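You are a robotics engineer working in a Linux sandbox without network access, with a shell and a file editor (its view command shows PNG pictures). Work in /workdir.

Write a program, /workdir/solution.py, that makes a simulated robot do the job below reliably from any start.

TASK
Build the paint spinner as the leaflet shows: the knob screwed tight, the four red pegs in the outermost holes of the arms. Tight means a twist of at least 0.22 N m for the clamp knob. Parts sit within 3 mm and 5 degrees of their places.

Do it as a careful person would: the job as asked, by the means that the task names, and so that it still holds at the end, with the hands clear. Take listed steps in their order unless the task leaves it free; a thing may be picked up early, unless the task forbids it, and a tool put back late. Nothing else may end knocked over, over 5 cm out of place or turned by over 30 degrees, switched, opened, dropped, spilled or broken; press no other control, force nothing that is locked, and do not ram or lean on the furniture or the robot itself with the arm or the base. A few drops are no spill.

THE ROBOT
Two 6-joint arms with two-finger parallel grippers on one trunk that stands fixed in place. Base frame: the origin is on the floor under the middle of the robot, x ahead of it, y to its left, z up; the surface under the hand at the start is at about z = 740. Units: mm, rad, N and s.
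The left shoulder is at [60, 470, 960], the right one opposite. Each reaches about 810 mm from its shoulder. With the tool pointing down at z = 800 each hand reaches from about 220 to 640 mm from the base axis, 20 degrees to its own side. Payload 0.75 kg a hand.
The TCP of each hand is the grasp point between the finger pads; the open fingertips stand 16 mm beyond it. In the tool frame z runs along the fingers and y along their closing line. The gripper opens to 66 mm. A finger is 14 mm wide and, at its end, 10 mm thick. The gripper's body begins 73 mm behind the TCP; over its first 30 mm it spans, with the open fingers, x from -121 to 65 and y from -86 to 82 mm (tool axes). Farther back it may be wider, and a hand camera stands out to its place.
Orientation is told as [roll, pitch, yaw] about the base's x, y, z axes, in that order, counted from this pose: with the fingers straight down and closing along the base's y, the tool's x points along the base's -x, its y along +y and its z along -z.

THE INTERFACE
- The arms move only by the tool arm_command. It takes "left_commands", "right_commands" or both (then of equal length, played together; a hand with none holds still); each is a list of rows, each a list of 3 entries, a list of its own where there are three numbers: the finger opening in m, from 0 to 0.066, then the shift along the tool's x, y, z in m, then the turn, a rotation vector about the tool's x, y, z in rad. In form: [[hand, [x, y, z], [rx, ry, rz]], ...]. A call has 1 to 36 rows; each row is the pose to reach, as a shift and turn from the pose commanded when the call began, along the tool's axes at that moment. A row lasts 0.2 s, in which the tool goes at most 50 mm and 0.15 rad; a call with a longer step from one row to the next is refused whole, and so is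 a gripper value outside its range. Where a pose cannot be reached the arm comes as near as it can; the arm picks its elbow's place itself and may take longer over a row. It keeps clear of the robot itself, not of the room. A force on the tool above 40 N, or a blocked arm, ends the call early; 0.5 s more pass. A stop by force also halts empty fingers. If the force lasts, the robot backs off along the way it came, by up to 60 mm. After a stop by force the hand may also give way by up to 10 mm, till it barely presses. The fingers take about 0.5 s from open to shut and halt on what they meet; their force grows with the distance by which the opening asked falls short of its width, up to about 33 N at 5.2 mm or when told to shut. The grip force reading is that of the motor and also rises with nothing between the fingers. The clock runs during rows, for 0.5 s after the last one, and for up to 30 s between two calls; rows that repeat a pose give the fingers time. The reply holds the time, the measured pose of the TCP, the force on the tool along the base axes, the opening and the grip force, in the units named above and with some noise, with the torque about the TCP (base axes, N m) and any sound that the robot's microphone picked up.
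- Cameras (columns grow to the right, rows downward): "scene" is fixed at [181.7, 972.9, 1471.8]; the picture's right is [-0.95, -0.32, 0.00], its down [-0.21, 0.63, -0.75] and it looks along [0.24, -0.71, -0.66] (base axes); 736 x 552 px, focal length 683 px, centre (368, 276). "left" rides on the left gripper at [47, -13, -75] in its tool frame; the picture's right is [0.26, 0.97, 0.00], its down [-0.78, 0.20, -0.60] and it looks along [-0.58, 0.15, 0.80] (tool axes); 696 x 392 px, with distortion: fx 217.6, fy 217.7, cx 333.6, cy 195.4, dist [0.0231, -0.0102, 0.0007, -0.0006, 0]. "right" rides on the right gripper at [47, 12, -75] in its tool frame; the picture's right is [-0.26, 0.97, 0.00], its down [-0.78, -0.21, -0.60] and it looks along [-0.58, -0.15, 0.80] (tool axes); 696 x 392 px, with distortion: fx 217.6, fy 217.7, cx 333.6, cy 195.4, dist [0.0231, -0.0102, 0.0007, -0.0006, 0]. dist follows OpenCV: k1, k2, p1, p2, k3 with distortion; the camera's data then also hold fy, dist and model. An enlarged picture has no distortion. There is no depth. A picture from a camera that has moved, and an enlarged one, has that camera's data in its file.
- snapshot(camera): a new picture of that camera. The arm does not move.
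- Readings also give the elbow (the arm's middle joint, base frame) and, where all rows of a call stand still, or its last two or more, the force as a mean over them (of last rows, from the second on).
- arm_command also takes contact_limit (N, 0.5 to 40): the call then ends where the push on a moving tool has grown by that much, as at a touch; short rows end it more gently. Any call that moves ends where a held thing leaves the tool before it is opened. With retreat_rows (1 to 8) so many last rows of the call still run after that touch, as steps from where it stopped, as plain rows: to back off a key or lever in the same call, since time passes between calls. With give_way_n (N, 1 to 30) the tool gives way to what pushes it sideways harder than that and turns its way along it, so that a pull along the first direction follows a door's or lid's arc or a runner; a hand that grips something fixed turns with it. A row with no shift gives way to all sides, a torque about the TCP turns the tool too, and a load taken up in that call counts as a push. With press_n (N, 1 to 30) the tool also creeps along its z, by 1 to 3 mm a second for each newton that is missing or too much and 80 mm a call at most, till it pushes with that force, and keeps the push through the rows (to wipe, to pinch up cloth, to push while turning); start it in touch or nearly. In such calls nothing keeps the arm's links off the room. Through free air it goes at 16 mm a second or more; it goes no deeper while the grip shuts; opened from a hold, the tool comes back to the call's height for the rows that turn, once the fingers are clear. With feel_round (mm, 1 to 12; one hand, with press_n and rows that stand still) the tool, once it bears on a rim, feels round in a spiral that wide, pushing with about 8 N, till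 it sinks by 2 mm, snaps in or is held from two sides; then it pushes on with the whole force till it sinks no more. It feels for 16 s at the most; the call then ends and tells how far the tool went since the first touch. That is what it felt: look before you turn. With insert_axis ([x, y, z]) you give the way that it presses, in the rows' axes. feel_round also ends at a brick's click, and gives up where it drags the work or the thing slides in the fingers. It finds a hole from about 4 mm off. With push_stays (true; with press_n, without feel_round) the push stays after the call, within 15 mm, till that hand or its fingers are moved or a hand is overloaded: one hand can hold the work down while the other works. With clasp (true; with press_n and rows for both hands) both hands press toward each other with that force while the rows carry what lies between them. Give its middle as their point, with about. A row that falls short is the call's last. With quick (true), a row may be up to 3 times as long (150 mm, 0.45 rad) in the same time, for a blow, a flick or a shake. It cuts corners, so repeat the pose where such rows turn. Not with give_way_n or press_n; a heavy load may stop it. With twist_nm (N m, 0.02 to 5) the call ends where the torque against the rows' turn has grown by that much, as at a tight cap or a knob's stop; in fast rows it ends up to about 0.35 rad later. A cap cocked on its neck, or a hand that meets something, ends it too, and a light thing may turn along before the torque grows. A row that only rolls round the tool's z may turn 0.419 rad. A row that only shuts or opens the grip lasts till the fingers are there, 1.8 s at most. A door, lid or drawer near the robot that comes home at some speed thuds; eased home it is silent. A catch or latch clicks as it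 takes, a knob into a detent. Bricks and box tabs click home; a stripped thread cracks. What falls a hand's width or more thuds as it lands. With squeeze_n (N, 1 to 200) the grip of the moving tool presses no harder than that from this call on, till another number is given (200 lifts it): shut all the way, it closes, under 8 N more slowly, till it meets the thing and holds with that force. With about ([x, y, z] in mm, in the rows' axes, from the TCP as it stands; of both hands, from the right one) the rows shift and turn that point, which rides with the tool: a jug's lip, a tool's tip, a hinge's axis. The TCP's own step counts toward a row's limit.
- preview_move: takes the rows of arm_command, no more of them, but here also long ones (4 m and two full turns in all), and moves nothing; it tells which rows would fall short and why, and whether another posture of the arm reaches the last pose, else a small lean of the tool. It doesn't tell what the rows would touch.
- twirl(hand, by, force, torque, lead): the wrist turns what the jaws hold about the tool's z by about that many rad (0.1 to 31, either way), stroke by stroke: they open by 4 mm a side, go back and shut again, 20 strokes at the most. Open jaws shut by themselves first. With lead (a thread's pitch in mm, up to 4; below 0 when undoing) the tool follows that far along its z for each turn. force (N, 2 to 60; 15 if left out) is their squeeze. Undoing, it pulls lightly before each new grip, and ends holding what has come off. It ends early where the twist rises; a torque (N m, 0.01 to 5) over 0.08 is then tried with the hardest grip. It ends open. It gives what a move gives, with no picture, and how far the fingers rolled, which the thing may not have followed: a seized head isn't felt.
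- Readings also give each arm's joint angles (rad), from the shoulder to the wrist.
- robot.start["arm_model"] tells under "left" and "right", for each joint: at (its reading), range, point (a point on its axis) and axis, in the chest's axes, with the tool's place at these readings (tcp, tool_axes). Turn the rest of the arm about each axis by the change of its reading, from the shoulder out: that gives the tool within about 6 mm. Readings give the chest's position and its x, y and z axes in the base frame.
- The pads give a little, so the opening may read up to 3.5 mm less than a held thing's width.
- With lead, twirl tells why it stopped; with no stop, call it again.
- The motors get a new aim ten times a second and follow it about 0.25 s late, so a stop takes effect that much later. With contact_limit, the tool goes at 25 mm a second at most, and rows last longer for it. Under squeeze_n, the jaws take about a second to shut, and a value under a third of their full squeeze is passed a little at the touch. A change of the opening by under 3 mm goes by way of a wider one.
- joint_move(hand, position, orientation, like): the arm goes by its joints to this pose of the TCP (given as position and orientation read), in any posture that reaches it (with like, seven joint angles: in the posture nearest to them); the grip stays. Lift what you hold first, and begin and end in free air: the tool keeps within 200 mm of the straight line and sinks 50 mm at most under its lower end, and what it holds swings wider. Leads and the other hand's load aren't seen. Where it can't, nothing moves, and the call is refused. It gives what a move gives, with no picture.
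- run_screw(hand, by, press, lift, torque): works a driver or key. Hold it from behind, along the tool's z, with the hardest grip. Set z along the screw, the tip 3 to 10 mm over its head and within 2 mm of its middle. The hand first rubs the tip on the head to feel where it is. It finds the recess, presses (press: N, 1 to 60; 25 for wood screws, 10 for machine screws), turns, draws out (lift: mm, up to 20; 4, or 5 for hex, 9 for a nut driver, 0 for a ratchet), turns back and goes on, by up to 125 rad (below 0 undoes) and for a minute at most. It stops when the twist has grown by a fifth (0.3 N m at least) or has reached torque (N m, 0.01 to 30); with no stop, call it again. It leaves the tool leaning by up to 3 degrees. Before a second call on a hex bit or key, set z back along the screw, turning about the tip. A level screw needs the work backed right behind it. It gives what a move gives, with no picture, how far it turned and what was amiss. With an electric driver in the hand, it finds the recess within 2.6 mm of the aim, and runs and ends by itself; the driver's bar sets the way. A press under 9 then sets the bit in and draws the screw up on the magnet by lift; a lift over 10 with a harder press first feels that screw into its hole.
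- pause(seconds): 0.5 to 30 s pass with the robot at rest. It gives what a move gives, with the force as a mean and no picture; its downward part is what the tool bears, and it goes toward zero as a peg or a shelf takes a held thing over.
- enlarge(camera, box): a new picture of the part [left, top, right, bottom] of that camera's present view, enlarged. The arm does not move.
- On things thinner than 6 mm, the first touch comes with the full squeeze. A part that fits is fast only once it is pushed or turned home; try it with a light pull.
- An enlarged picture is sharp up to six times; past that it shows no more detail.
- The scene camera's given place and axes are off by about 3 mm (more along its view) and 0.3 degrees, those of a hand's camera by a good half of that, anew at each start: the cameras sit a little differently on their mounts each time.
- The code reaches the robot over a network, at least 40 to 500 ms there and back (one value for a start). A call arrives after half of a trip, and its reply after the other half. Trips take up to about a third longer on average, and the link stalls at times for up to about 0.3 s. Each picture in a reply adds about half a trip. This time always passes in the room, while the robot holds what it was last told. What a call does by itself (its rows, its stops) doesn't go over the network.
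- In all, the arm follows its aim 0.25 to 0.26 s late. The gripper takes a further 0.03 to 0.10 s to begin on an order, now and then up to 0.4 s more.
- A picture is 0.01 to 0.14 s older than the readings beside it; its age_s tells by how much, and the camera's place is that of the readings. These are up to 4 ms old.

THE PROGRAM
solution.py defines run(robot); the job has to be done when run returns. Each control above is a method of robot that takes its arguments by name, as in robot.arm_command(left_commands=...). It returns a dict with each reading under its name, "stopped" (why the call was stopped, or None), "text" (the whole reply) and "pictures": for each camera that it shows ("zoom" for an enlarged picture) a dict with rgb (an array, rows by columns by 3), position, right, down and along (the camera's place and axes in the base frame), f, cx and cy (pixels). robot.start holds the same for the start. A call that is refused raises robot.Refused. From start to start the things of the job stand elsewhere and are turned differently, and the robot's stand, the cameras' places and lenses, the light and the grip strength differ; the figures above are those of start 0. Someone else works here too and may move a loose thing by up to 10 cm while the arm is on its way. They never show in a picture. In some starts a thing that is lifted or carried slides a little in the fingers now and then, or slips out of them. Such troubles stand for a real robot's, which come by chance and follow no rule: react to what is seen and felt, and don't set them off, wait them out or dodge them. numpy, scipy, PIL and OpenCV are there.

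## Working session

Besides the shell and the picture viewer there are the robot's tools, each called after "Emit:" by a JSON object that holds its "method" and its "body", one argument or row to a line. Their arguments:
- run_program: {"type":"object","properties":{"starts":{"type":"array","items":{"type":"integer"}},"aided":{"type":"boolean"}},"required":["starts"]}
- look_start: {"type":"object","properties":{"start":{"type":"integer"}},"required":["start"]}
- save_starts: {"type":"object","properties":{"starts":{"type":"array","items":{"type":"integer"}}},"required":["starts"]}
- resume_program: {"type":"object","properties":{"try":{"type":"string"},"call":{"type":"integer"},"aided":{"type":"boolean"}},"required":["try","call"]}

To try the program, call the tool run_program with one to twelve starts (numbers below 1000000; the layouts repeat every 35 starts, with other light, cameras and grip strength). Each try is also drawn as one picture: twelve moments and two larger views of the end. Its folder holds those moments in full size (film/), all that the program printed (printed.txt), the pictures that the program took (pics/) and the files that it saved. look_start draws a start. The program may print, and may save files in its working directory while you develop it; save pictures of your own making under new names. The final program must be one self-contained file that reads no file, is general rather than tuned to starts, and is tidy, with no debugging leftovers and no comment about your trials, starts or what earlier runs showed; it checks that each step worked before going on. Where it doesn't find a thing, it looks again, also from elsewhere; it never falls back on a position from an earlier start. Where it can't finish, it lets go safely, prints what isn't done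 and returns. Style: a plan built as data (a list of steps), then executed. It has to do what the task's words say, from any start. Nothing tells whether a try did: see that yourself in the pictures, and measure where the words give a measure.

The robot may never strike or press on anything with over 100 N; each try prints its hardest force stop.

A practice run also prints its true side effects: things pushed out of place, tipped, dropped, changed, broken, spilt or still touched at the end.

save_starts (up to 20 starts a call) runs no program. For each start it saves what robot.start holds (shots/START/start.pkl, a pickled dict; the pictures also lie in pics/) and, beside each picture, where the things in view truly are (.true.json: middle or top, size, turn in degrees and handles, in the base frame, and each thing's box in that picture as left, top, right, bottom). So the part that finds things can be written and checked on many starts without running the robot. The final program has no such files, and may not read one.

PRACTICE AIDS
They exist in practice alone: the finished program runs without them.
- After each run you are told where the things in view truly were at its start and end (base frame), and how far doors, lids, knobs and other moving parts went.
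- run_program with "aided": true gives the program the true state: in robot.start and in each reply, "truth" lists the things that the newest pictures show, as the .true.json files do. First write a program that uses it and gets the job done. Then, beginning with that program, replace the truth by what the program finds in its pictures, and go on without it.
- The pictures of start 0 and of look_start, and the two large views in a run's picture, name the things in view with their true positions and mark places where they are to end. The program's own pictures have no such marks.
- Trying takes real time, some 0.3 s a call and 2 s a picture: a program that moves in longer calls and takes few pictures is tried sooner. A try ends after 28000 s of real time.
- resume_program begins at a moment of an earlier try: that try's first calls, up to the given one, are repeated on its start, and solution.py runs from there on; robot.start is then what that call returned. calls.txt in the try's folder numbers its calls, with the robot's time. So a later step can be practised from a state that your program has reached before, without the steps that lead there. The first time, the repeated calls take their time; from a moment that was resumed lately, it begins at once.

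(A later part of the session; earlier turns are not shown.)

```bash
cd /workdir && cat src/m_builder.py; cat dev/trace.py dev/rec.py
```

```text
# ---------------------------------------------------------------- the steps

TIGHT = 0.35
STROKE = 2.4


@dataclasses.dataclass(frozen=True)
class Seat:
    """A part's place: on which part and where in that one's axes, how far above it the two
    first meet, the ways it may be turned, and what is to be seen of that part if not all of it."""
    part: str
    on: str
    at: tuple
    depth: float
    yaws: tuple = (0.0,)
    sight: str = ""


class Builder(Hands):
    """The steps of the job.  One hand works on the spinner; the other passes it parts and holds the arms still."""

    def __init__(self, robot):
        super().__init__(robot)
        self.worker, self.coming, self.filled = None, [], {}

    def carry(self, thing, pick, put):
        self.take(thing, pick)
        self.lift()
        self.stand(put)

    def put_aside(self, thing, keep_out, depth=0):
        """Moves a loose part out of the way, to where the working hand can take it later."""
        onward = {grip: cost for grip, cost in any_grip(thing.name, [self.worker]).items() if cost < 0.3}
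        _, pick, put = stopover(thing, onward, self.arms, self.but(thing), [] if thing.name == "bowl" else self.coming,
                                keep_out, HANDOVER * (1, self.worker.sign))
        if not pick.grip or pick.blockers and depth > 1:
            raise Trouble(f"the {thing.name} cannot be put aside")
        if pick.blockers:
            self.clear_for(pick, keep_out, depth + 1)
            self.put_aside(thing, keep_out, depth + 1)
        else:
            self.carry(thing, pick, put)

    def clear_for(self, pick, keep_out=(), depth=0):
        for thing in pick.blockers:
            self.put_aside(thing, [*keep_out, hand_points(pick.grip.arm, pick.tool, pick.grip.opening)], depth)

    def make_room(self):
        """Has the foot stand where both hands reach it, with room round it for the bowl."""
        foot = self.named("foot")
        self.worker = min(self.arms, key=lambda arm: norm(SHOULDER[arm.side] - self.named("bowl").at))
        site, blockers = choose_site(foot, self.worker, self.but(foot))
        self.coming = [Thing("bowl", shifted(site, 22 * UP))]
        fixed = [thing for thing in self.things if not thing.loose] + self.coming
        blockers += [thing for thing in self.but(foot, self.named("bowl"), *blockers)
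                     if thing.loose and plan_gap(site[:3, 3], thing.skin) < 260
                     and cheapest(thing.T, any_grip(thing.name, self.arms), fixed, True).cost > 2.5]
        for thing in sorted(blockers, key=lambda thing: -thing.shape.size):
            self.put_aside(thing, [np.vstack([foot.skin, apply(site, foot.shape.skin)])])
        if norm(site[:2, 3] - foot.at[:2]) > 1:
            self.slide(foot, site[:3, 3])
        else:
            self.find(foot)
        if norm(site[:2, 3] - foot.at[:2]) > 15:
            raise Trouble("the foot is not where it should be")
        foot.T, foot.loose = upright(*foot.at[:2], BOARD_Z), False

    def slide(self, foot, site):
        """Draws the foot over the board by its boss."""
        way = np.r_[site[:2] - foot.at[:2], 0]
        pick = cheapest(foot.T, any_grip("foot", self.arms), self.but(foot), way=way)
        if not pick.grip:
            raise Trouble("the foot is out of reach")
        self.clear_for(pick, [np.vstack([foot.skin, foot.skin + way])])
        self.take(foot, pick)
        arm = pick.grip.arm
        aim = goal = shifted(arm.T, np.r_[site[:2] - foot.at[:2], 0])
        for _ in range(4):
            arm.move(aim, 8, free=False)
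            short = np.r_[goal[:2, 3] - arm.T[:2, 3], 0]
            if norm(short) < 6:
                break
            aim = shifted(aim, short * min(1.0, 30 / norm(short)))
        self.let_go()
        foot.T, support = self.fit_standing(foot, [self.picture(arm, foot, foot.at)], 12)
        if support < SEEN:
            self.find(foot)

    def fit_part(self, seat):
        """Brings a part to its seat, by way of a free spot on the board if no one grip serves at both ends."""
        for _ in range(5):
            parent = self.named(seat.on)
            parts = [thing for thing in self.things if thing.name == seat.part and thing.loose]
            parts = [self.filled[seat]] if seat in self.filled else parts
            goals = [parent.T @ upright(*seat.at, yaw) for yaw in seat.yaws]
            ends = seatings(seat.part, goals, self.arms, self.but(parent, *parts))
            if not ends:
                raise Trouble(f"no hand reaches the place of the {seat.part}")
            offers = {grip: end.cost for grip, end in ends.items()}
            pick, thing = min(((cheapest(part.T, offers, self.but(part), True), part) for part in parts),
                              key=lambda option: (option[0].cost, norm(option[1].at - parent.at)))
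            cost, first, stop = np.inf, None, None
            if pick.cost > min(offers.values()) + MOVE_COST:
                cost, first, stop = stopover(thing, offers, self.arms, self.but(thing))
            if cost + MOVE_COST < pick.cost:
                pick = first
            if not pick.grip:
                raise Trouble(f"the {seat.part} is out of reach")
            if pick.blockers:
                self.clear_for(pick)
            elif pick is first:
                self.carry(thing, pick, stop)
            else:
                self.filled[seat] = thing
                self.take(thing, pick)
                self.lift()
                self.seat(seat, ends[pick.grip])
                self.coming = []
                return
        raise Trouble(f"the {seat.part} could not be brought to its place")

    def look_at_rotor(self):
        """Measures how the crossed arms stand; they turn freely."""
        arm, hub = self.worker, self.named("hub")
        self.travel(arm, self.over_knob(0.0, 135))
        arm.fingers(WIDE_OPEN)
        if self.locate(KNOB_HOME, [self.closeup(arm, hub.at + 40 * UP, 115)], turn=0.8) is None:
            raise Trouble("the arms are not seen")

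    def over_knob(self, roll, height):
        """The working hand straight over the hub, its wrist rolled by this much."""
        at = self.named("hub").at
        return tool_pose(at + height * UP, heading(at - SHOULDER[self.worker.side]) - roll)

    def brake_pose(self):
        """Where the other hand, astride the bowl's wall, stands in the way of the arms."""
        arm, bowl, options = self.worker.partner, self.named("bowl"), []
        home = heading(SHOULDER[arm.side] - bowl.at)
        for turn, way in itertools.product(np.arange(-0.6, 0.61, 0.075), (-1, 1)):
            tip = apply(bowl.T, 48 * UP) + 84 * rot_z(home + turn)[:, 0]
            T = tool_pose(tip, home + turn + np.pi, 0.67) @ pose(rot_z(way * np.pi / 2)) @ pose(p=(-2.5, -way * 33, -16))
            points = hand_points(arm, T, WIDE_OPEN)
            room = min(self.named(name).gap(points) for name in ("blue arm", "orange arm"))
            options.append((arm.strain(T) + turn ** 2 + (8 / max(room, 0.1)) ** 2 + (way == arm.sign), T, rot_z(home + turn)[:, 0]))
        cost, T, out = min(options, key=lambda option: option[0])
        if cost > 12:
            raise Trouble("the other hand cannot reach the arms")
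        return T, out

    def roll(self, by, step, sink=0.0, **options):
        """Rolls the working hand about its own axis; gives how far it went."""
        arm, count = self.worker, int(abs(by) / step) + 1
        before = arm.q[5]
        arm.send([[arm.opening / 1000, [0, 0, sink * s / 1000], [0, 0, by * s]] for s in np.arange(1, count + 1) / count], **options)
        return arm.q[5] - before

    def tighten(self):
        """Screws the knob home in strokes while the other hand stops the arms, then pulls it tight."""
        arm, helper, knob, hub = self.worker, self.worker.partner, self.named("knob"), self.named("hub")
        self.look_at_rotor()
        brake, out = self.brake_pose()
        first = float(np.clip(wrap(heading(hub.at - SHOULDER[arm.side]) - heading(-out)), -0.9, 0.9)) - STROKE / 2
        arm.move(self.over_knob(first, 110))
        self.locate(KNOB_HOME, [self.closeup(arm, knob.at, 60)])
        centre = self.over_knob(first, 66)
        arm.fingers(46)
        arm.settle(centre, speed=6)
        helper.fingers(WIDE_OPEN)
        self.travel(helper, shifted(brake, 90 * UP + 150 * out), alone=False)
        helper.move(shifted(brake, 90 * UP + 30 * out), 15)
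        helper.settle(shifted(brake, 40 * UP), tries=2)
        helper.settle(brake, 1.0, 3, 5)
        helper.relax()
        try:
            self.screw(centre, brake)
        finally:
            arm.fingers(50, squeeze_n=200)
            arm.move(shifted(arm.T, 60 * UP), 10, free=False)
            helper.move(shifted(brake, 60 * UP), 8, free=False)
            helper.move(shifted(brake, 90 * UP + 150 * out), 15)
        knob.T = self.named(KNOB_HOME.on).T @ pose(p=KNOB_HOME.at)
        self.look_at_rotor()
        arm.move(self.over_knob(0.0, 95), 15)
        self.check_seated(arm, knob, KNOB_HOME, knob.T)

    def screw(self, centre, brake):
        arm, helper = self.worker, self.worker.partner
        first = arm.joints(centre)[5]

        def regrip(squeeze):
            arm.fingers(46)
            self.roll(first - arm.q[5], 0.4)
            if norm(arm.T[:3, 3] - centre[:3, 3]) > 1.0:
                arm.settle(centre, tries=3)
                arm.relax()
            if abs(helper.T[2, 3] - brake[2, 3]) > 2:
                helper.aim([inverse(helper.side, shifted(helper.command, 0.5 * (brake[2, 3] - helper.T[2, 3]) * UP))] * 2)
            arm.fingers(0, squeeze_n=squeeze)
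            if abs(arm.width - 33) > 4:
                raise Trouble("the knob is not between the fingers")

        short = 0
        for stroke in range(26):
            regrip(15)
            sink = 3.0 if stroke < 2 else 0.0
            short = short + 1 if self.roll(STROKE, 0.25, sink, twist_nm=0.2) < 1.0 else 0
            if short == 2:
                break
        else:
            raise Trouble("the knob does not come home")
        firm = 0
        for _ in range(6):
            regrip(200)
            self.roll(1.0, 0.03, twist_nm=TIGHT)
            firm = firm + 1 if "torque" in (arm.stopped or "") else 0
            if firm == 2:
                return
        raise Trouble("the knob does not get tight")

    def withdraw(self):
        for arm in self.arms:
            self.park(arm)

    def recover(self):
        """After trouble: frees the hands, so that the step can be tried again."""
        if not self.held:
            return
        thing, arm = self.held, self.grip.arm
        if arm.fingers(0) < 1.2:
            thing.T, self.held = arm.T @ self.in_hand, None
            arm.move(shifted(arm.T, 30 * UP), 10)
            self.find(thing)
            return
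        if arm.T[2, 3] > (thing.T @ inv(self.in_hand))[2, 3] + 30 or thing.at[2] > BOARD_Z + 10:
            arm.move(shifted(arm.T, 40 * UP), 5, free=False)
            _, _, put = stopover(thing, any_grip(thing.name, self.arms), self.arms, self.but(thing), held=self.grip)
            tool = put.tool
            self.travel(arm, shifted(tool, 50 * UP), sag=30)
        else:
            tool = turned_like(thing.T, inv(self.in_hand), arm.T, 0.0)
        self.lower(tool, 40, 3)
        self.let_go()
        self.find(thing)

    def give_up(self):
        """Leaves the bench safe: nothing in the fingers and the hands away."""
        for action in (self.recover, self.withdraw):
            with contextlib.suppress(Trouble, self.robot.Refused):
                action()


KNOB_HOME = Seat("knob", "orange arm", (0, 0, 12), 0)
PLAN = [
    ("find the parts", Builder.survey),
    ("stand the foot within reach", Builder.make_room),
    ("put the bowl on the foot", Builder.fit_part, Seat("bowl", "foot", (0, 0, 22), 14)),
    ("put the bearing on the spindle", Builder.fit_part, Seat("bearing", "foot", (0, 0, 36), 26, sight="spindle")),
    ("put the hub on the bearing", Builder.fit_part, Seat("hub", "foot", (0, 0, 40), 22, sight="spindle")),
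    ("lay the blue arm on the hub", Builder.fit_part, Seat("blue arm", "hub", (0, 0, 30), 23, (0, np.pi / 2))),
    ("lay the orange arm across it", Builder.fit_part, Seat("orange arm", "blue arm", (0, 0, 0), 17, (np.pi / 2,))),
    ("set the knob on the stud", Builder.fit_part, Seat("knob", "orange arm", (0, 0, 19), 4)),
    ("screw the knob tight", Builder.tighten),
    *[(f"put a peg in an outermost hole of the {arm}", Builder.fit_part, Seat("peg", arm, (x, 0, 1), 11))
      for arm in ("blue arm", "orange arm") for x in (-92, 92)],
    ("take the hands away", Builder.withdraw),
]


def run(robot):
    builder = Builder(robot)
    for number, (title, action, *details) in enumerate(PLAN):
        for attempt in range(4):
            try:
                builder.recover()
                action(builder, *details)
                break
            except (Trouble, robot.Refused) as trouble:
                print(f"{title}: {trouble}")
        else:
            builder.give_up()
            print("not done:", "; ".join(step[0] for step in PLAN[number:]))
            return


# ---- dev tracing
np.set_printoptions(precision=1,suppress=True,linewidth=200)
_T0=_time.time();_depth=[0];_R=[None];_FITS=[]
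def _show(x):
    if isinstance(x,Thing): return '%s%s'%(x.name,x.at.round())
    if isinstance(x,Reach): return '%s%d/%.2f(%.1f)@%s'%(x.grip.arm.side[0],x.grip.along,x.grip.lean,x.cost,x.T[:2,3].round()) if x.grip else 'NONE'
    if isinstance(x,Seat): return x.part+str(x.at)
    if isinstance(x,(float,np.floating)): return '%.2f'%x
    if isinstance(x,(bool,np.bool_,int)): return str(x)
    return ''
_OUT=[]
def _log(*a):
    if not _OUT: _OUT.append(open('trace.txt','w'))
    print('%4d %4.0f'%(_R[0].n,_R[0].t),' '*_depth[0],*a,file=_OUT[0],flush=True)
def _wrap(cls,name,after=None):
    f=getattr(cls,name)
    def g(self,*a,**k):
        if not after: _log(name,*[s for s in map(_show,a) if s])
        _depth[0]+=1
        try: r=f(self,*a,**k)
        except Trouble as e:
            if not getattr(e,'told',0): e.told=1;_log('TROUBLE',e)
            raise
        finally: _depth[0]-=1
        if after: _log(name,after(self,r,*a))
        return r
    setattr(cls,name,g)
def _truth(name,at):
    name=name.replace('spindle','foot').replace('collar','bowl');t=[t for t in (_R[0].truth or []) if name.split()[0] in t['name'] and ('holder' in t['name'])==(name=='holder')]
    if not t: return None
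    return min(t,key=lambda t:norm(np.array(t['centre'][:2])-at[:2]))
def _err(name,T):
    t=_truth(name,T[:3,3])
    if not t or name in('board','leaflet'): return ''
    c=apply(T,(0,0,SHAPES[name.replace('collar','bowl')].skin[:,2].max()/2))
    return 'err%s t%.0f'%(c-t['centre'],t['tilt'])
_fit=fit
def fit(views,shape,guess,*a,**k):
    T,s=_fit(views,shape,guess,*a,**k);name=([n for n in SHAPES if SHAPES[n] is shape] or ['?'])[0]
    _FITS.append((_R[0].n,name,guess,T,s,[getattr(v,'n',0) for v in views]))
    if _VERB[0] and name!='?': _log('  fit',name,'%.2f'%s,'d',T[:3,3]-guess[:3,3],'tilt %.1f'%np.degrees(angle(T[:3,2],UP)),_err(name,T))
    return T,s
_VERB=[0];_vinit=View.__init__
def _vi(self,*a): _vinit(self,*a);self.n=_R[0].n
View.__init__=_vi
for _n in('find','take','stand','seat','put_aside','slide','fit_part','tighten','make_room','look_at_rotor','check_seated','screw','line_up'): _wrap(Builder,_n)
def _surveyed(s,r):
    _VERB[0]=1;_pk.dump([(a.offsets,a.flex,a.mount) for a in s.arms],open('calib.pkl','wb'))
    return 'cpu %.0f '%_time.process_time()+' '.join(map(_show,s.things))
_wrap(Builder,'survey',_surveyed)
_sits=sits
def sits(T,target):
    r=_sits(T,target);_log('sits',r,(inv(target)@T)[:3,3],'tilt %.1f'%np.degrees(angle(T[:3,2],target[:3,2])));return r
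_wrap(Builder,'lower',lambda s,r,tool,*a:'off %s F %s w %.1f'%(s.grip.arm.T[:3,3]-tool[:3,3],s.grip.arm.force,s.grip.arm.width))
_wrap(Builder,'roll',lambda s,r,by,*a:'%.2f of %.2f M %s z %.1f %s'%(r,by,s.worker.reply[s.worker.side+'_moment'][2],s.worker.T[2,3],(s.worker.stopped or '')[:20]))
PLAN=[(t,getattr(Builder,f.__name__),*a) for t,f,*a in PLAN]
_run=run
def run(robot):
    _R[0]=robot=Recorder(robot)
    try: _run(robot)
    except Exception: print(_tb.format_exc()[-900:]);_log(_tb.format_exc())
    finally: _log('END cpu %.0f real %.0f rss %d'%(_time.process_time(),_time.time()-_T0,__import__('resource').getrusage(0).ru_maxrss/1000));robot.save();_pk.dump(_FITS,open('fits.pkl','wb'))


# ---- dev recorder; REPLAY=(folder, n) repeats the first n replies of that try (use with resume_program call=n)
import pickle as _pk, traceback as _tb, time as _time, os as _os
REPLAY=None
def _pack(r): return dict(r,pictures={c:dict(p,rgb=cv2.imencode('.png',p['rgb'],[cv2.IMWRITE_PNG_COMPRESSION,1])[1]) for c,p in (r.get('pictures') or {}).items()})
def _unpack(r): return dict(r,pictures={c:dict(p,rgb=cv2.imdecode(p['rgb'],1) if p['rgb'].ndim<3 else p['rgb']) for c,p in (r.get('pictures') or {}).items()})
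def _read(path):
    f=open(path,'rb')
    while True:
        try: x=_pk.load(f)
        except EOFError: return
        yield from (x if isinstance(x,list) else [x])
class Recorder:
    def __init__(s,robot):
        s.r=robot;s.Refused=robot.Refused;s.warned=False;s.start=robot.start;s.upto=0;s.t=0
        if REPLAY: s.old=_read(f'/workdir/runs/{REPLAY[0]}/log.pkl');s.upto=REPLAY[1];s.start=_unpack(next(s.old)[2])
        s.f=open('log.pkl','wb');_pk.dump(('start',{},_pack(s.start)),s.f);s.n=0;s.truth=s.start.get('truth')
    def __getattr__(s,name):
        def call(**kw):
            if s.n<s.upto:
                n,k,r=next(s.old);r=_unpack(r)
                if (n!=name or sorted(k)!=sorted(kw)) and not s.warned: s.warned=True;print('REPLAY MISMATCH at',s.n+1,n,name)
                for key in kw:
                    if key.endswith('_commands') and key in k: kw[key][:]=k[key]
                kw=k
            else: r=getattr(s.r,name)(**kw)
            s.n+=1;_pk.dump((name,kw,_pack(r)),s.f);s.t=r.get('time_s',s.t)
            if r.get('truth'): s.truth=r['truth']
            return r
        return call
    def save(s): s.f.close()
```

```bash
cd /workdir && cat dev/dip.py dev/an.py dev/tplan.py dev/pegs.py; ls runs | tail -15; ls runs/028_start6
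```

```text
from an import *
for name in sys.argv[1:]:
    r=Run(name);tr=open(r.dir+'/trace.txt').read().splitlines()
    a=min([int(l.split()[0]) for l in tr if 'fit_part peg' in l] or [10**6])
    S=[int(l.split()[0]) for l in tr if ' sits ' in l and int(l.split()[0])>a]
    for n in S:
        pg=[f for f in r.F if f[0]==n and f[1]=='peg'];ar=[f for f in r.F if f[0]<n and 'arm' in f[1] and f[4]>.6]
        if not pg or r.at(n) or r.A['left'].width>20 and r.L[n][1]['camera']=='left': continue
        ref=ar[-1];pk=max([f for f in r.F if f[0]==ref[0] and f[1]=='peg'] or [None],key=lambda f:f and f[4])
        if pk is None: continue
        v0=r.view(ref[0]);v0.screens=[(SHAPES['peg'],pk[3])];T0,s0=fit([v0],SHAPES[ref[1]],ref[3],(4,4,1.2,.012,.012,.1),(),6,.06)
        P=max(pg,key=lambda f:f[4])[3];v=r.view(n);v.screens=[(SHAPES['peg'],P)]
        x=92*np.sign(apply(inv(T0),P[:3,3])[0]);hole=(x,0,12);out=[]
        for sp in((.3,.3,.3,.05,.05,.05),(.5,.5,.5,.1,.1,.1)):
            T,s=fit([v],SHAPES[ref[1]],T0,sp,(),4,0.0,pose(p=(0,0,-28)));out.append('%.1f(%.2f)'%((apply(T0,hole)-apply(T,hole))[2],s))
        t=r.truth(n,'blue',T0[:3,3]);tp=r.truth(n,'peg',P[:3,3]+20*UP)
        rad=unit((apply(T0,hole)-T0[:3,3])[:2]);sight=unit((P[:3,3]-v.eye)[:2])
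        print(name[-7:],n,'dip',*out,'truth tilt',t['tilt'],'-> %.1f'%(92*np.radians(t['tilt'])),'peg z',tp['centre'][2],'outward %.1f'%(rad@sight),'theta %.0f'%np.degrees(angle(v.eye-P[:3,3],UP)))
import sys;sys.path.insert(0,'/workdir/dev')
from sol import *
import pickle,os,time,glob
from tfit import draw,sheet
np.set_printoptions(precision=1,suppress=True,linewidth=200)
class R:pass
exec(open('/workdir/dev/rec.py').read())
class Run:
    def __init__(s,name):
        s.dir=d=glob.glob(f'/workdir/runs/{name}')[0];s.L=list(_read(d+'/log.pkl'));s.F=pickle.load(open(d+'/fits.pkl','rb')) if os.path.exists(d+'/fits.pkl') else []
        r=R();r.start=_unpack(s.L[0][2]);s.B=Builder(r);s.A={a.side:a for a in s.B.arms}
        if not os.path.exists(d+'/calib.pkl'):
            V=[s.view(i) for i in range(1,38) if s.L[i][0]=='snapshot'][:16];calibrate(s.B.arms,V);pickle.dump([(a.offsets,a.flex,a.mount) for a in s.B.arms],open(d+'/calib.pkl','wb'))
        for a,c in zip(s.B.arms,pickle.load(open(d+'/calib.pkl','rb'))): a.offsets,a.flex,a.mount=c
    def at(s,i):
        j=max(k for k in range(i+1) if 'left_position' in s.L[k][2])
        for a in s.A.values(): a.read(s.L[j][2])
    def view(s,i):
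        s.at(i);n,k,r=s.L[i];return View(list(_unpack(r)['pictures'].values())[0],s.A[k['camera']])
    def truth(s,i,name,at):
        t=[t for t in s.L[i][2].get('truth',[]) if name.split()[0] in t['name'] and ('holder' in t['name'])==(name=='holder') and ('board' in t['name'])==(name=='board')]
        return min(t,key=lambda t:norm(np.array(t['centre'])-at)) if t else None
    def fits(s,a,b,names=None,least=0):
        for n,name,g,T,q,v in s.F:
            if a<=n<=b and name in KINDS and (not names or name in names) and q>=least:
                c=apply(T,(0,0,SHAPES[name].skin[:,2].max()/2));t=s.truth(n,name,c)
                print(n,name,'%.2f'%q,'d',T[:3,3]-g[:3,3],'tilt %.1f'%np.degrees(angle(T[:3,2],UP)),*(['err',c-t['centre'],'t',t['tilt']] if t else []),len(v))
    def pic(s,i,name=None,k=-1,which=3,size=(696,392)):
        f=[x for x in s.F if x[0]==i and (name is None or x[1]==name)];f=[f[k]] if name else list({x[1]:x for x in sorted(f,key=lambda x:x[4])}.values())
        im=draw(s.view(i),[(SHAPES[x[1]],x[which],()) for x in f],size);cv2.putText(im,str(i),(4,16),0,.55,(0,255,255),2);return im
import sys;sys.path.insert(0,'dev')
from lay import *
import sol,pickle,time,re
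np.set_printoptions(precision=0,suppress=True,linewidth=200)
class R:pass
def fmt(r): return '%s%d/%.2f(%.1f)'%(r.grip.arm.side[0],r.grip.along,r.grip.lean,r.cost) if r.grip else 'NONE'
class Sim(Builder):
    def __init__(s,k):
        r=R();r.start=pickle.load(open(f'shots/{k}/start.pkl','rb'));super().__init__(r);s.k=k;s.log=[];s.arrows=[]
    def survey(s):
        W=[Thing(n,T,n in HOLDS) for n,T in items(s.k)]
        if not any(t.name=='board' for t in W): W.append(Thing('board',upright(*([t for t in W if t.name=='holder'][0].at[:2]-(105,-290)),746)))
        s.things=W;s.first=[(t.name,t.T.copy()) for t in W];W.append(Thing('leaflet',s.named('board').T@LEAFLET_ON_BOARD))
        for t in W:
            if t.loose: t.T=s.stances(t)[0][0]
    def take(s,t,r): s.held,s.grip,s.pick=t,r.grip,r
    def lift(s,*a):pass
    def find(s,t):pass
    def tighten(s):
        T,out=s.brake_pose();s.log.append('brake (%.1f)'%s.worker.partner.strain(T))
    def withdraw(s):pass
    def stand(s,r):
        t=s.held;s.log.append('%s %s %s>%s'%('aside' if s.coming else 'stage',t.name.split()[0],fmt(s.pick),fmt(r)));s.arrows.append((t.at.copy(),r.T[:3,3],(0,0,255) if s.coming else (0,255,255)));t.T=r.T;s.held=None
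    def seat(s,seat,r):
        t=s.held;s.log.append('%s %s>%s'%(t.name.split()[0],fmt(s.pick),fmt(r)));t.T=r.T@pose(rot_z(s.k*.4*(t.name=='hub')));t.loose=False;s.held=None
    def slide(s,foot,site):
        p=cheapest(foot.T,any_grip('foot',s.arms),s.but(foot),way=site-foot.at);s.log.append('slide %d %s'%(norm(site-foot.at),fmt(p)));s.arrows.append((foot.at.copy(),site,(255,0,0)));foot.T=pose(p=site)
if __name__=='__main__':
    ims=[]
    for k in map(int,sys.argv[1:]):
        t=time.time();s=Sim(k)
        for title,f,*a in PLAN:
            try: getattr(s,f.__name__)(*a)
            except Trouble as e: s.log.append('FAIL %s'%e);break
        ims.append(drawlay(s.first,str(k),s.arrows));print(k,len(s.log),'%.0fs'%(time.time()-t),'; '.join(l for l in s.log if l.startswith(('FAIL','aside','slide')) or max(map(float,re.findall(r'\(([0-9.]+)\)',l)))>1.9),flush=True)
    sheet(ims)
from an import *
for name in sys.argv[1:]:
    r=Run(name);print('==',name)
    tr=open(r.dir+'/trace.txt').read().splitlines()
    a=min([int(l.split()[0]) for l in tr if 'fit_part peg' in l] or [10**6])
    ev={int(l.split()[0]):l.split()[2] for l in tr if l.split()[2] in('line_up','check_seated','take','TROUBLE') }
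    last=None
    for i in range(a,len(r.L)):
        t=r.L[i][2].get('truth')
        if t and r.L[i][0] in('snapshot','enlarge'):
            foot=[x for x in t if 'foot' in x['name']];blue=[x for x in t if 'blue' in x['name']]
            if foot and blue:
                c=np.array(foot[0]['centre'][:2])
                s=' '.join('(r%.0f z%.0f t%d)'%(norm(np.array(x['centre'][:2])-c),x['centre'][2],x['tilt']) for x in t if x['name']=='carrier peg' and norm(np.array(x['centre'][:2])-c)<125 and x['centre'][2]>770)
                s='yaw %d tilt %d '%(blue[0]['yaw'],blue[0]['tilt'])+s
                if s!=last: print(i,ev.get(i-1,'')[:5],s)
                last=s
027_start2
027_start3
027_start4
027_start5
028_start0
028_start10
028_start15
028_start17
028_start3
028_start5
028_start6
028_start7
028_start8
028_start9
029_start0
calib.pkl
calls.txt
film
film.png
fits.pkl
log.pkl
pics
printed.txt
solution.py
trace.txt
```

```bash
cd /workdir && for r in 6 7 9; do echo == $r; grep -n "fit_part peg" runs/028_start$r/trace.txt | head -3; done; awk '/fit_part peg/{f=1} f' runs/028_start6/trace.txt | cut -c1-130 | head -120
```

```text
== 6
232: 587 1124  fit_part peg(-92, 0, 1)
251: 621 1181  fit_part peg(92, 0, 1)
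271: 655 1237  fit_part peg(-92, 0, 1)
== 7
237: 497  800  fit_part peg(-92, 0, 1)
260: 531  845  fit_part peg(92, 0, 1)
280: 568  900  fit_part peg(-92, 0, 1)
== 9
210: 519  847  fit_part peg(-92, 0, 1)
245: 552  897  fit_part peg(-92, 0, 1)
251: 567  916  fit_part peg(-92, 0, 1)
 587 1124  fit_part peg(-92, 0, 1)
 587 1124   take peg[377. 409. 745.] l0/-0.00(0.0)@[377. 409.]
 590 1132      fit peg 0.80 d [-0.  -1.5 -3.6] tilt 0.9 err[ 0.5 -0.1 -4.6] t0
 592 1134      fit peg 0.87 d [-0.5 -0.9 -0.8] tilt 0.5 err[ 0.1  0.4 -0.8] t0
 594 1136      fit peg 0.88 d [-0.1 -0.1 -0.6] tilt 0.6 err[ 0.   0.3 -0.6] t0
 601 1148   seat peg(-92, 0, 1) l0/-0.00(0.0)@[491. 194.]
 601 1148    line_up peg(-92, 0, 1)
 603 1154       fit blue arm 1.00 d [-0.4 -0.2  0.7] tilt 0.4 err[-0.8  0.9  0.7] t0
 604 1154       fit peg 0.83 d [-2.7  1.   0.7] tilt 0.7 err[-1.2  0.3  1. ] t1
 607 1160       fit peg 0.85 d [-0.3 -0.1  0.1] tilt 0.8 err[-0.8 -0.   1.3] t0
 607 1160       fit blue arm 1.00 d [ 0.1 -0.3 -0. ] tilt 0.8 err[-0.8  0.5 -0. ] t0
 616 1174    lower off [ 0.2  0.1 -1.5] F [ 1.4 -0.3  3.1] w 14.5
 617 1174      fit peg 0.68 d [0.6 0.2 0.4] tilt 2.0 err[-0.8  0.1  1.3] t1
 617 1174      fit blue arm 0.97 d [-1.3  0.7 -1.2] tilt 2.5 err[-2.1  1.  -1.2] t2
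 617 1174    sits True [-2.4  0.4  1.6] tilt 2.4
 620 1181    check_seated peg[491. 192. 816.] peg(-92, 0, 1)
 621 1181       fit blue arm 0.97 d [ 0.7 -0.7  0.5] tilt 1.7 err[-0.5  0.4  0.5] t0
 621 1181       fit peg 0.74 d [-0.7 -0.2 -1.3] tilt 1.1 err[-1.4  0.7 -0.8] t0
 621 1181     sits True [ 0.6  0.4 -1.3] tilt 2.4
 621 1181  fit_part peg(92, 0, 1)
 621 1181   take peg[420.   2. 745.] l0/0.15(0.1)@[420.   2.]
 624 1188      fit peg 0.79 d [ 0.9 -0.9 -2.4] tilt 1.4 err[-0.1 -0.9 -3.4] t0
 624 1188      fit peg 0.76 d [ 2.1  1.  -1.2] tilt 0.8 err[ 2.1  0.5 -2.3] t0
 626 1190      fit peg 0.85 d [ 0.7 -0.1 -0.4] tilt 0.6 err[-0.3 -0.5 -0.4] t0
 628 1192      fit peg 0.84 d [ 0.3 -0.1 -0.3] tilt 0.7 err[-0.  -0.6 -0.3] t0
 634 1202   seat peg(92, 0, 1) l0/0.15(0.1)@[313. 245.]
 634 1202    line_up peg(92, 0, 1)
 636 1210       fit blue arm 1.00 d [0.1 0.4 0.2] tilt 0.4 err[-0.3  1.   0.2] t0
 637 1210       fit peg 0.84 d [-0.9  0.6  1.2] tilt 0.3 err[-0.4  0.5 -0.1] t1
 640 1216       fit peg 0.90 d [0.  0.  0.3] tilt 1.0 err[-0.2  0.6  0.1] t0
 640 1216       fit blue arm 0.98 d [0.1 0.1 0. ] tilt 0.9 err[-0.2  1.1  0. ] t0
 650 1231    lower off [-0.6  0.5 -1.2] F [ 0.  -0.2  3.9] w 14.6
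 651 1231      fit peg 0.76 d [0.4 0.1 0. ] tilt 1.5 err[-0.7  0.4  0. ] t1
 651 1231      fit blue arm 1.00 d [-0.3  0.3  0.4] tilt 3.4 err[0.3 1.2 0.4] t2
 651 1231    sits True [-0.3  0.2  1.3] tilt 2.0
 654 1237    check_seated peg[313. 247. 815.] peg(92, 0, 1)
 655 1237       fit blue arm 0.92 d [-0.1 -0.6  0.1] tilt 0.5 err[-0.6  0.8  0.1] t0
 655 1237       fit peg 0.81 d [-0.5  0.2  2.7] tilt 2.7 err[-1.9  0.6  2. ] t0
 655 1237     sits True [ 0.5 -0.   2.7] tilt 2.2
 655 1237  fit_part peg(-92, 0, 1)
 655 1237   take peg[603. 108. 746.] l0/0.30(0.9)@[603. 108.]
 658 1244      fit peg 0.62 d [ 1.8  0.  -0.5] tilt 0.5 err[ 1.2 -0.6 -0.9] t0
 660 1246      fit peg 0.83 d [1.3 0.4 0.7] tilt 0.5 err[ 0.8 -0.3  0.7] t0
 662 1248      fit peg 0.84 d [ 0.4 -0.   0.5] tilt 0.3 err[ 1.2 -0.4  0.5] t0
 670 1262   seat peg(-92, 0, 1) l0/0.30(0.6)@[421. 310.]
 670 1262    line_up peg(-92, 0, 1)
 673 1272       fit orange arm 0.93 d [ 0.4  1.2 -1.2] tilt 2.2 err[-0.4  2.1 -1.2] t0
 674 1272       fit peg 0.94 d [-0.9 -2.6  3.8] tilt 1.1 err[-1.8  1.8 -0.4] t1
 677 1278       fit peg 0.94 d [0.1 0.2 0. ] tilt 2.4 err[-0.9  1.7 -0.3] t2
 677 1278       fit orange arm 0.99 d [-0.6 -0.5 -0.2] tilt 0.4 err[-0.8  1.6 -0.2] t0
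 687 1294    lower off [ 1.1 -0.4 -0.7] F [0.3 0.4 3.1] w 14.5
 688 1294      fit peg 0.94 d [ 0.   1.2 -0.2] tilt 1.5 err[-0.8  2.3  0.1] t0
 688 1294      fit orange arm 1.00 d [-0.2  1.  -1. ] tilt 0.7 err[-0.9  1.5 -1. ] t1
 688 1294    sits True [-1.1  0.5  0.9] tilt 2.1
 691 1300    check_seated peg[420. 312. 816.] peg(-92, 0, 1)
 692 1300       fit orange arm 0.99 d [ 0.6 -1.1 -0. ] tilt 0.1 err[-0.4  0.4 -0. ] t0
 692 1300       fit peg 0.90 d [ 0.5  0.2 -1.8] tilt 2.3 err[-0.6  1.6 -2. ] t0
 692 1300     sits True [-0.3  0.4 -1.8] tilt 2.3
 692 1300  fit_part peg(92, 0, 1)
 692 1300   take peg[523.  72. 745.] l0/-0.15(1.4)@[523.  72.]
 695 1307      fit peg 0.84 d [-1.7  1.3 -3.2] tilt 0.3 err[-1.5  0.9 -4.4] t0
 697 1309      fit peg 0.94 d [-1.1  1.2  1.3] tilt 0.4 err[-1.   0.8  1.3] t0
 699 1311      fit peg 0.94 d [-0.1 -0.2  1.3] tilt 0.4 err[-1.1  0.5  1.3] t0
 705 1321   seat peg(92, 0, 1) l0/-0.15(0.3)@[384. 130.]
 705 1321    line_up peg(92, 0, 1)
 707 1327       fit orange arm 1.00 d [-0.2  0.1 -0. ] tilt 0.7 err[-0.7  0.5 -0. ] t0
 708 1327       fit peg 0.87 d [-0.7 -0.7 -0.6] tilt 0.6 err[-1.1  1.2  0.1] t0
 711 1333       fit peg 0.87 d [-0.  -0.2  0.4] tilt 1.1 err[-0.8  0.5  0.4] t1
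 711 1333       fit orange arm 0.99 d [ 0.3 -0.2 -0.3] tilt 1.5 err[-0.4  0.4 -0.3] t0
 717 1344    lower off [-0.1 -2.6  4. ] F [ 0.1 -4.5  5.4] w 14.4
 722 1350    lower off [-0.1 -0.4 -0.8] F [ 1.  -1.2  3.5] w 14.4
 723 1350      fit peg 0.69 d [-0.3 -0.6 -0.5] tilt 2.0 err[-1.1  0.5  0.3] t1
 723 1350      fit orange arm 0.95 d [-0.6 -0.7  0.8] tilt 2.2 err[-0.9  1.5  0.8] t2
 723 1350    sits True [0.9 0.  1.1] tilt 4.1
 726 1356    check_seated peg[382. 128. 816.] peg(92, 0, 1)
 727 1356       fit orange arm 0.98 d [0.1 0.2 0. ] tilt 0.5 err[-0.7  0.8  0. ] t0
 727 1356       fit peg 0.98 d [-0.1  0.1  1.6] tilt 0.6 err[-0.9  0.4  0.9] t0
 727 1356     sits True [-0.1 -0.1  1.6] tilt 0.7
 728 1363  END cpu 143 real 2794 rss 286
```

```bash
cd /workdir/dev && python pegs.py 028_start6 028_start7 028_start9 028_start10 2>&1 | cut -c1-150 | head -120; cat ../runs/028_start6/printed.txt
```

```text
== 028_start6
587 check yaw -106 tilt 0 
603  yaw -106 tilt 0 (r115 z889 t1)
607  yaw -106 tilt 0 (r93 z861 t0)
617  yaw -106 tilt 2 (r93 z835 t1)
621 check yaw -105 tilt 0 (r93 z837 t0)
636  yaw -105 tilt 0 (r93 z893 t1) (r93 z837 t0)
640  yaw -105 tilt 0 (r93 z861 t0) (r93 z837 t0)
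651  yaw -105 tilt 2 (r92 z835 t1) (r91 z840 t2)
655 check yaw -101 tilt 0 (r92 z837 t0) (r92 z837 t0)
673  yaw -101 tilt 0 (r92 z837 t0) (r92 z837 t0) (r104 z899 t1)
677  yaw -101 tilt 0 (r92 z837 t0) (r92 z837 t0) (r94 z860 t2)
688  yaw -101 tilt 1 (r92 z837 t1) (r92 z837 t1) (r93 z836 t0)
692 check yaw -101 tilt 0 (r92 z837 t0) (r92 z837 t0) (r93 z837 t0)
707  yaw -101 tilt 0 (r92 z837 t0) (r92 z837 t0) (r70 z889 t0) (r93 z837 t0)
711  yaw -101 tilt 0 (r92 z837 t0) (r92 z837 t0) (r90 z861 t1) (r93 z837 t0)
723  yaw -102 tilt 2 (r96 z843 t20) (r93 z837 t2) (r92 z835 t1) (r83 z780 t90)
727 check yaw -101 tilt 0 (r92 z837 t0) (r99 z843 t23) (r92 z837 t0) (r83 z780 t90)
== 028_start7
497 check yaw 67 tilt 0 
512  yaw 67 tilt 0 (r113 z893 t0)
516  yaw 67 tilt 0 (r92 z861 t0)
527  yaw 67 tilt 1 (r93 z836 t0)
531 check yaw 67 tilt 0 (r92 z837 t0)
549  yaw 67 tilt 0 (r100 z892 t1) (r92 z837 t0)
553  yaw 67 tilt 0 (r92 z862 t0) (r92 z837 t0)
564  yaw 68 tilt 7 (r93 z838 t7) (r86 z849 t7)
568 check yaw 67 tilt 0 (r92 z837 t0) (r92 z837 t0)
614  yaw 67 tilt 0 (r92 z837 t0) (r92 z837 t0) (r113 z892 t1)
618  yaw 67 tilt 0 (r92 z837 t0) (r92 z837 t0) (r93 z859 t3)
626  yaw 68 tilt 2 (r92 z837 t2) (r92 z837 t2) (r93 z835 t2)
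630 check yaw 66 tilt 0 (r92 z837 t0) (r87 z842 t27) (r73 z836 t90)
== 028_start9
519 check yaw -35 tilt 0 
535  yaw -35 tilt 0 (r82 z893 t1)
536  yaw -35 tilt 0 (r83 z893 t1)
540  yaw -35 tilt 0 (r91 z859 t2)
548  yaw -35 tilt 5 (r93 z832 t2)
552 check yaw -34 tilt 0 (r91 z843 t20)
570  yaw -36 tilt 0 (r92 z837 t0)
== 028_start10
596 check yaw 18 tilt 0 
610  yaw 18 tilt 0 (r89 z886 t1)
614  yaw 18 tilt 0 (r92 z861 t0)
622  yaw 18 tilt 1 (r93 z836 t1)
626 check yaw 18 tilt 0 (r92 z837 t0)
644  yaw 18 tilt 0 (r102 z893 t0) (r92 z837 t0)
649  yaw 18 tilt 0 (r91 z861 t0) (r92 z837 t0)
659  yaw 18 tilt 1 (r92 z835 t1) (r91 z839 t1)
663 check yaw 15 tilt 0 (r91 z837 t0) (r92 z837 t0)
711  yaw 15 tilt 0 (r83 z889 t0) (r91 z837 t0) (r92 z837 t0)
716  yaw 15 tilt 0 (r92 z858 t2) (r91 z837 t0) (r92 z837 t0)
727  yaw 15 tilt 3 (r93 z834 t2) (r92 z837 t3) (r93 z838 t3)
730  yaw 16 tilt 0 (r83 z888 t2) (r92 z837 t0) (r92 z837 t0)
734  yaw 16 tilt 0 (r91 z858 t4) (r92 z837 t0) (r92 z837 t0)
742  yaw 17 tilt 4 (r93 z833 t3) (r92 z837 t4) (r91 z838 t4)
746 check yaw 13 tilt 0 (r92 z838 t6) (r77 z780 t90) (r93 z837 t3)
749  yaw 11 tilt 0 (r91 z837 t0) (r77 z780 t90) (r93 z837 t0)
760  yaw 13 tilt 0 (r84 z883 t2) (r77 z780 t90) (r92 z837 t0)
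761  yaw 13 tilt 0 (r84 z882 t2) (r77 z780 t90) (r92 z837 t0)
764  yaw 13 tilt 0 (r91 z858 t2) (r77 z780 t90) (r92 z837 t0)
774  yaw 13 tilt 3 (r92 z834 t2) (r77 z780 t90) (r93 z837 t3)
777  yaw 13 tilt 0 (r85 z888 t2) (r77 z780 t90) (r92 z837 t0)
781  yaw 13 tilt 0 (r91 z859 t2) (r77 z780 t90) (r92 z837 t0)
790  yaw 14 tilt 1 (r92 z837 t1) (r77 z780 t90) (r92 z837 t1)
794 check yaw 14 tilt 0 (r92 z837 t0) (r77 z780 t90) (r92 z837 t0)
839  yaw 14 tilt 0 (r92 z837 t0) (r114 z889 t1) (r77 z780 t90) (r92 z837 t0)
843  yaw 14 tilt 0 (r92 z837 t0) (r91 z859 t2) (r77 z780 t90) (r92 z837 t0)
860  yaw 13 tilt 2 (r90 z840 t2) (r94 z835 t2) (r77 z780 t90) (r66 z780 t90)
863  yaw 13 tilt 0 (r91 z837 t0) (r112 z890 t1) (r77 z780 t90) (r66 z780 t90)
867  yaw 13 tilt 0 (r91 z837 t0) (r92 z861 t0) (r77 z780 t90) (r66 z780 t90)
878  yaw 13 tilt 1 (r90 z840 t1) (r94 z835 t0) (r77 z780 t90) (r66 z780 t90)
882 check yaw 13 tilt 0 (r92 z837 t0) (r93 z837 t0) (r77 z780 t90) (r66 z780 t90)
```

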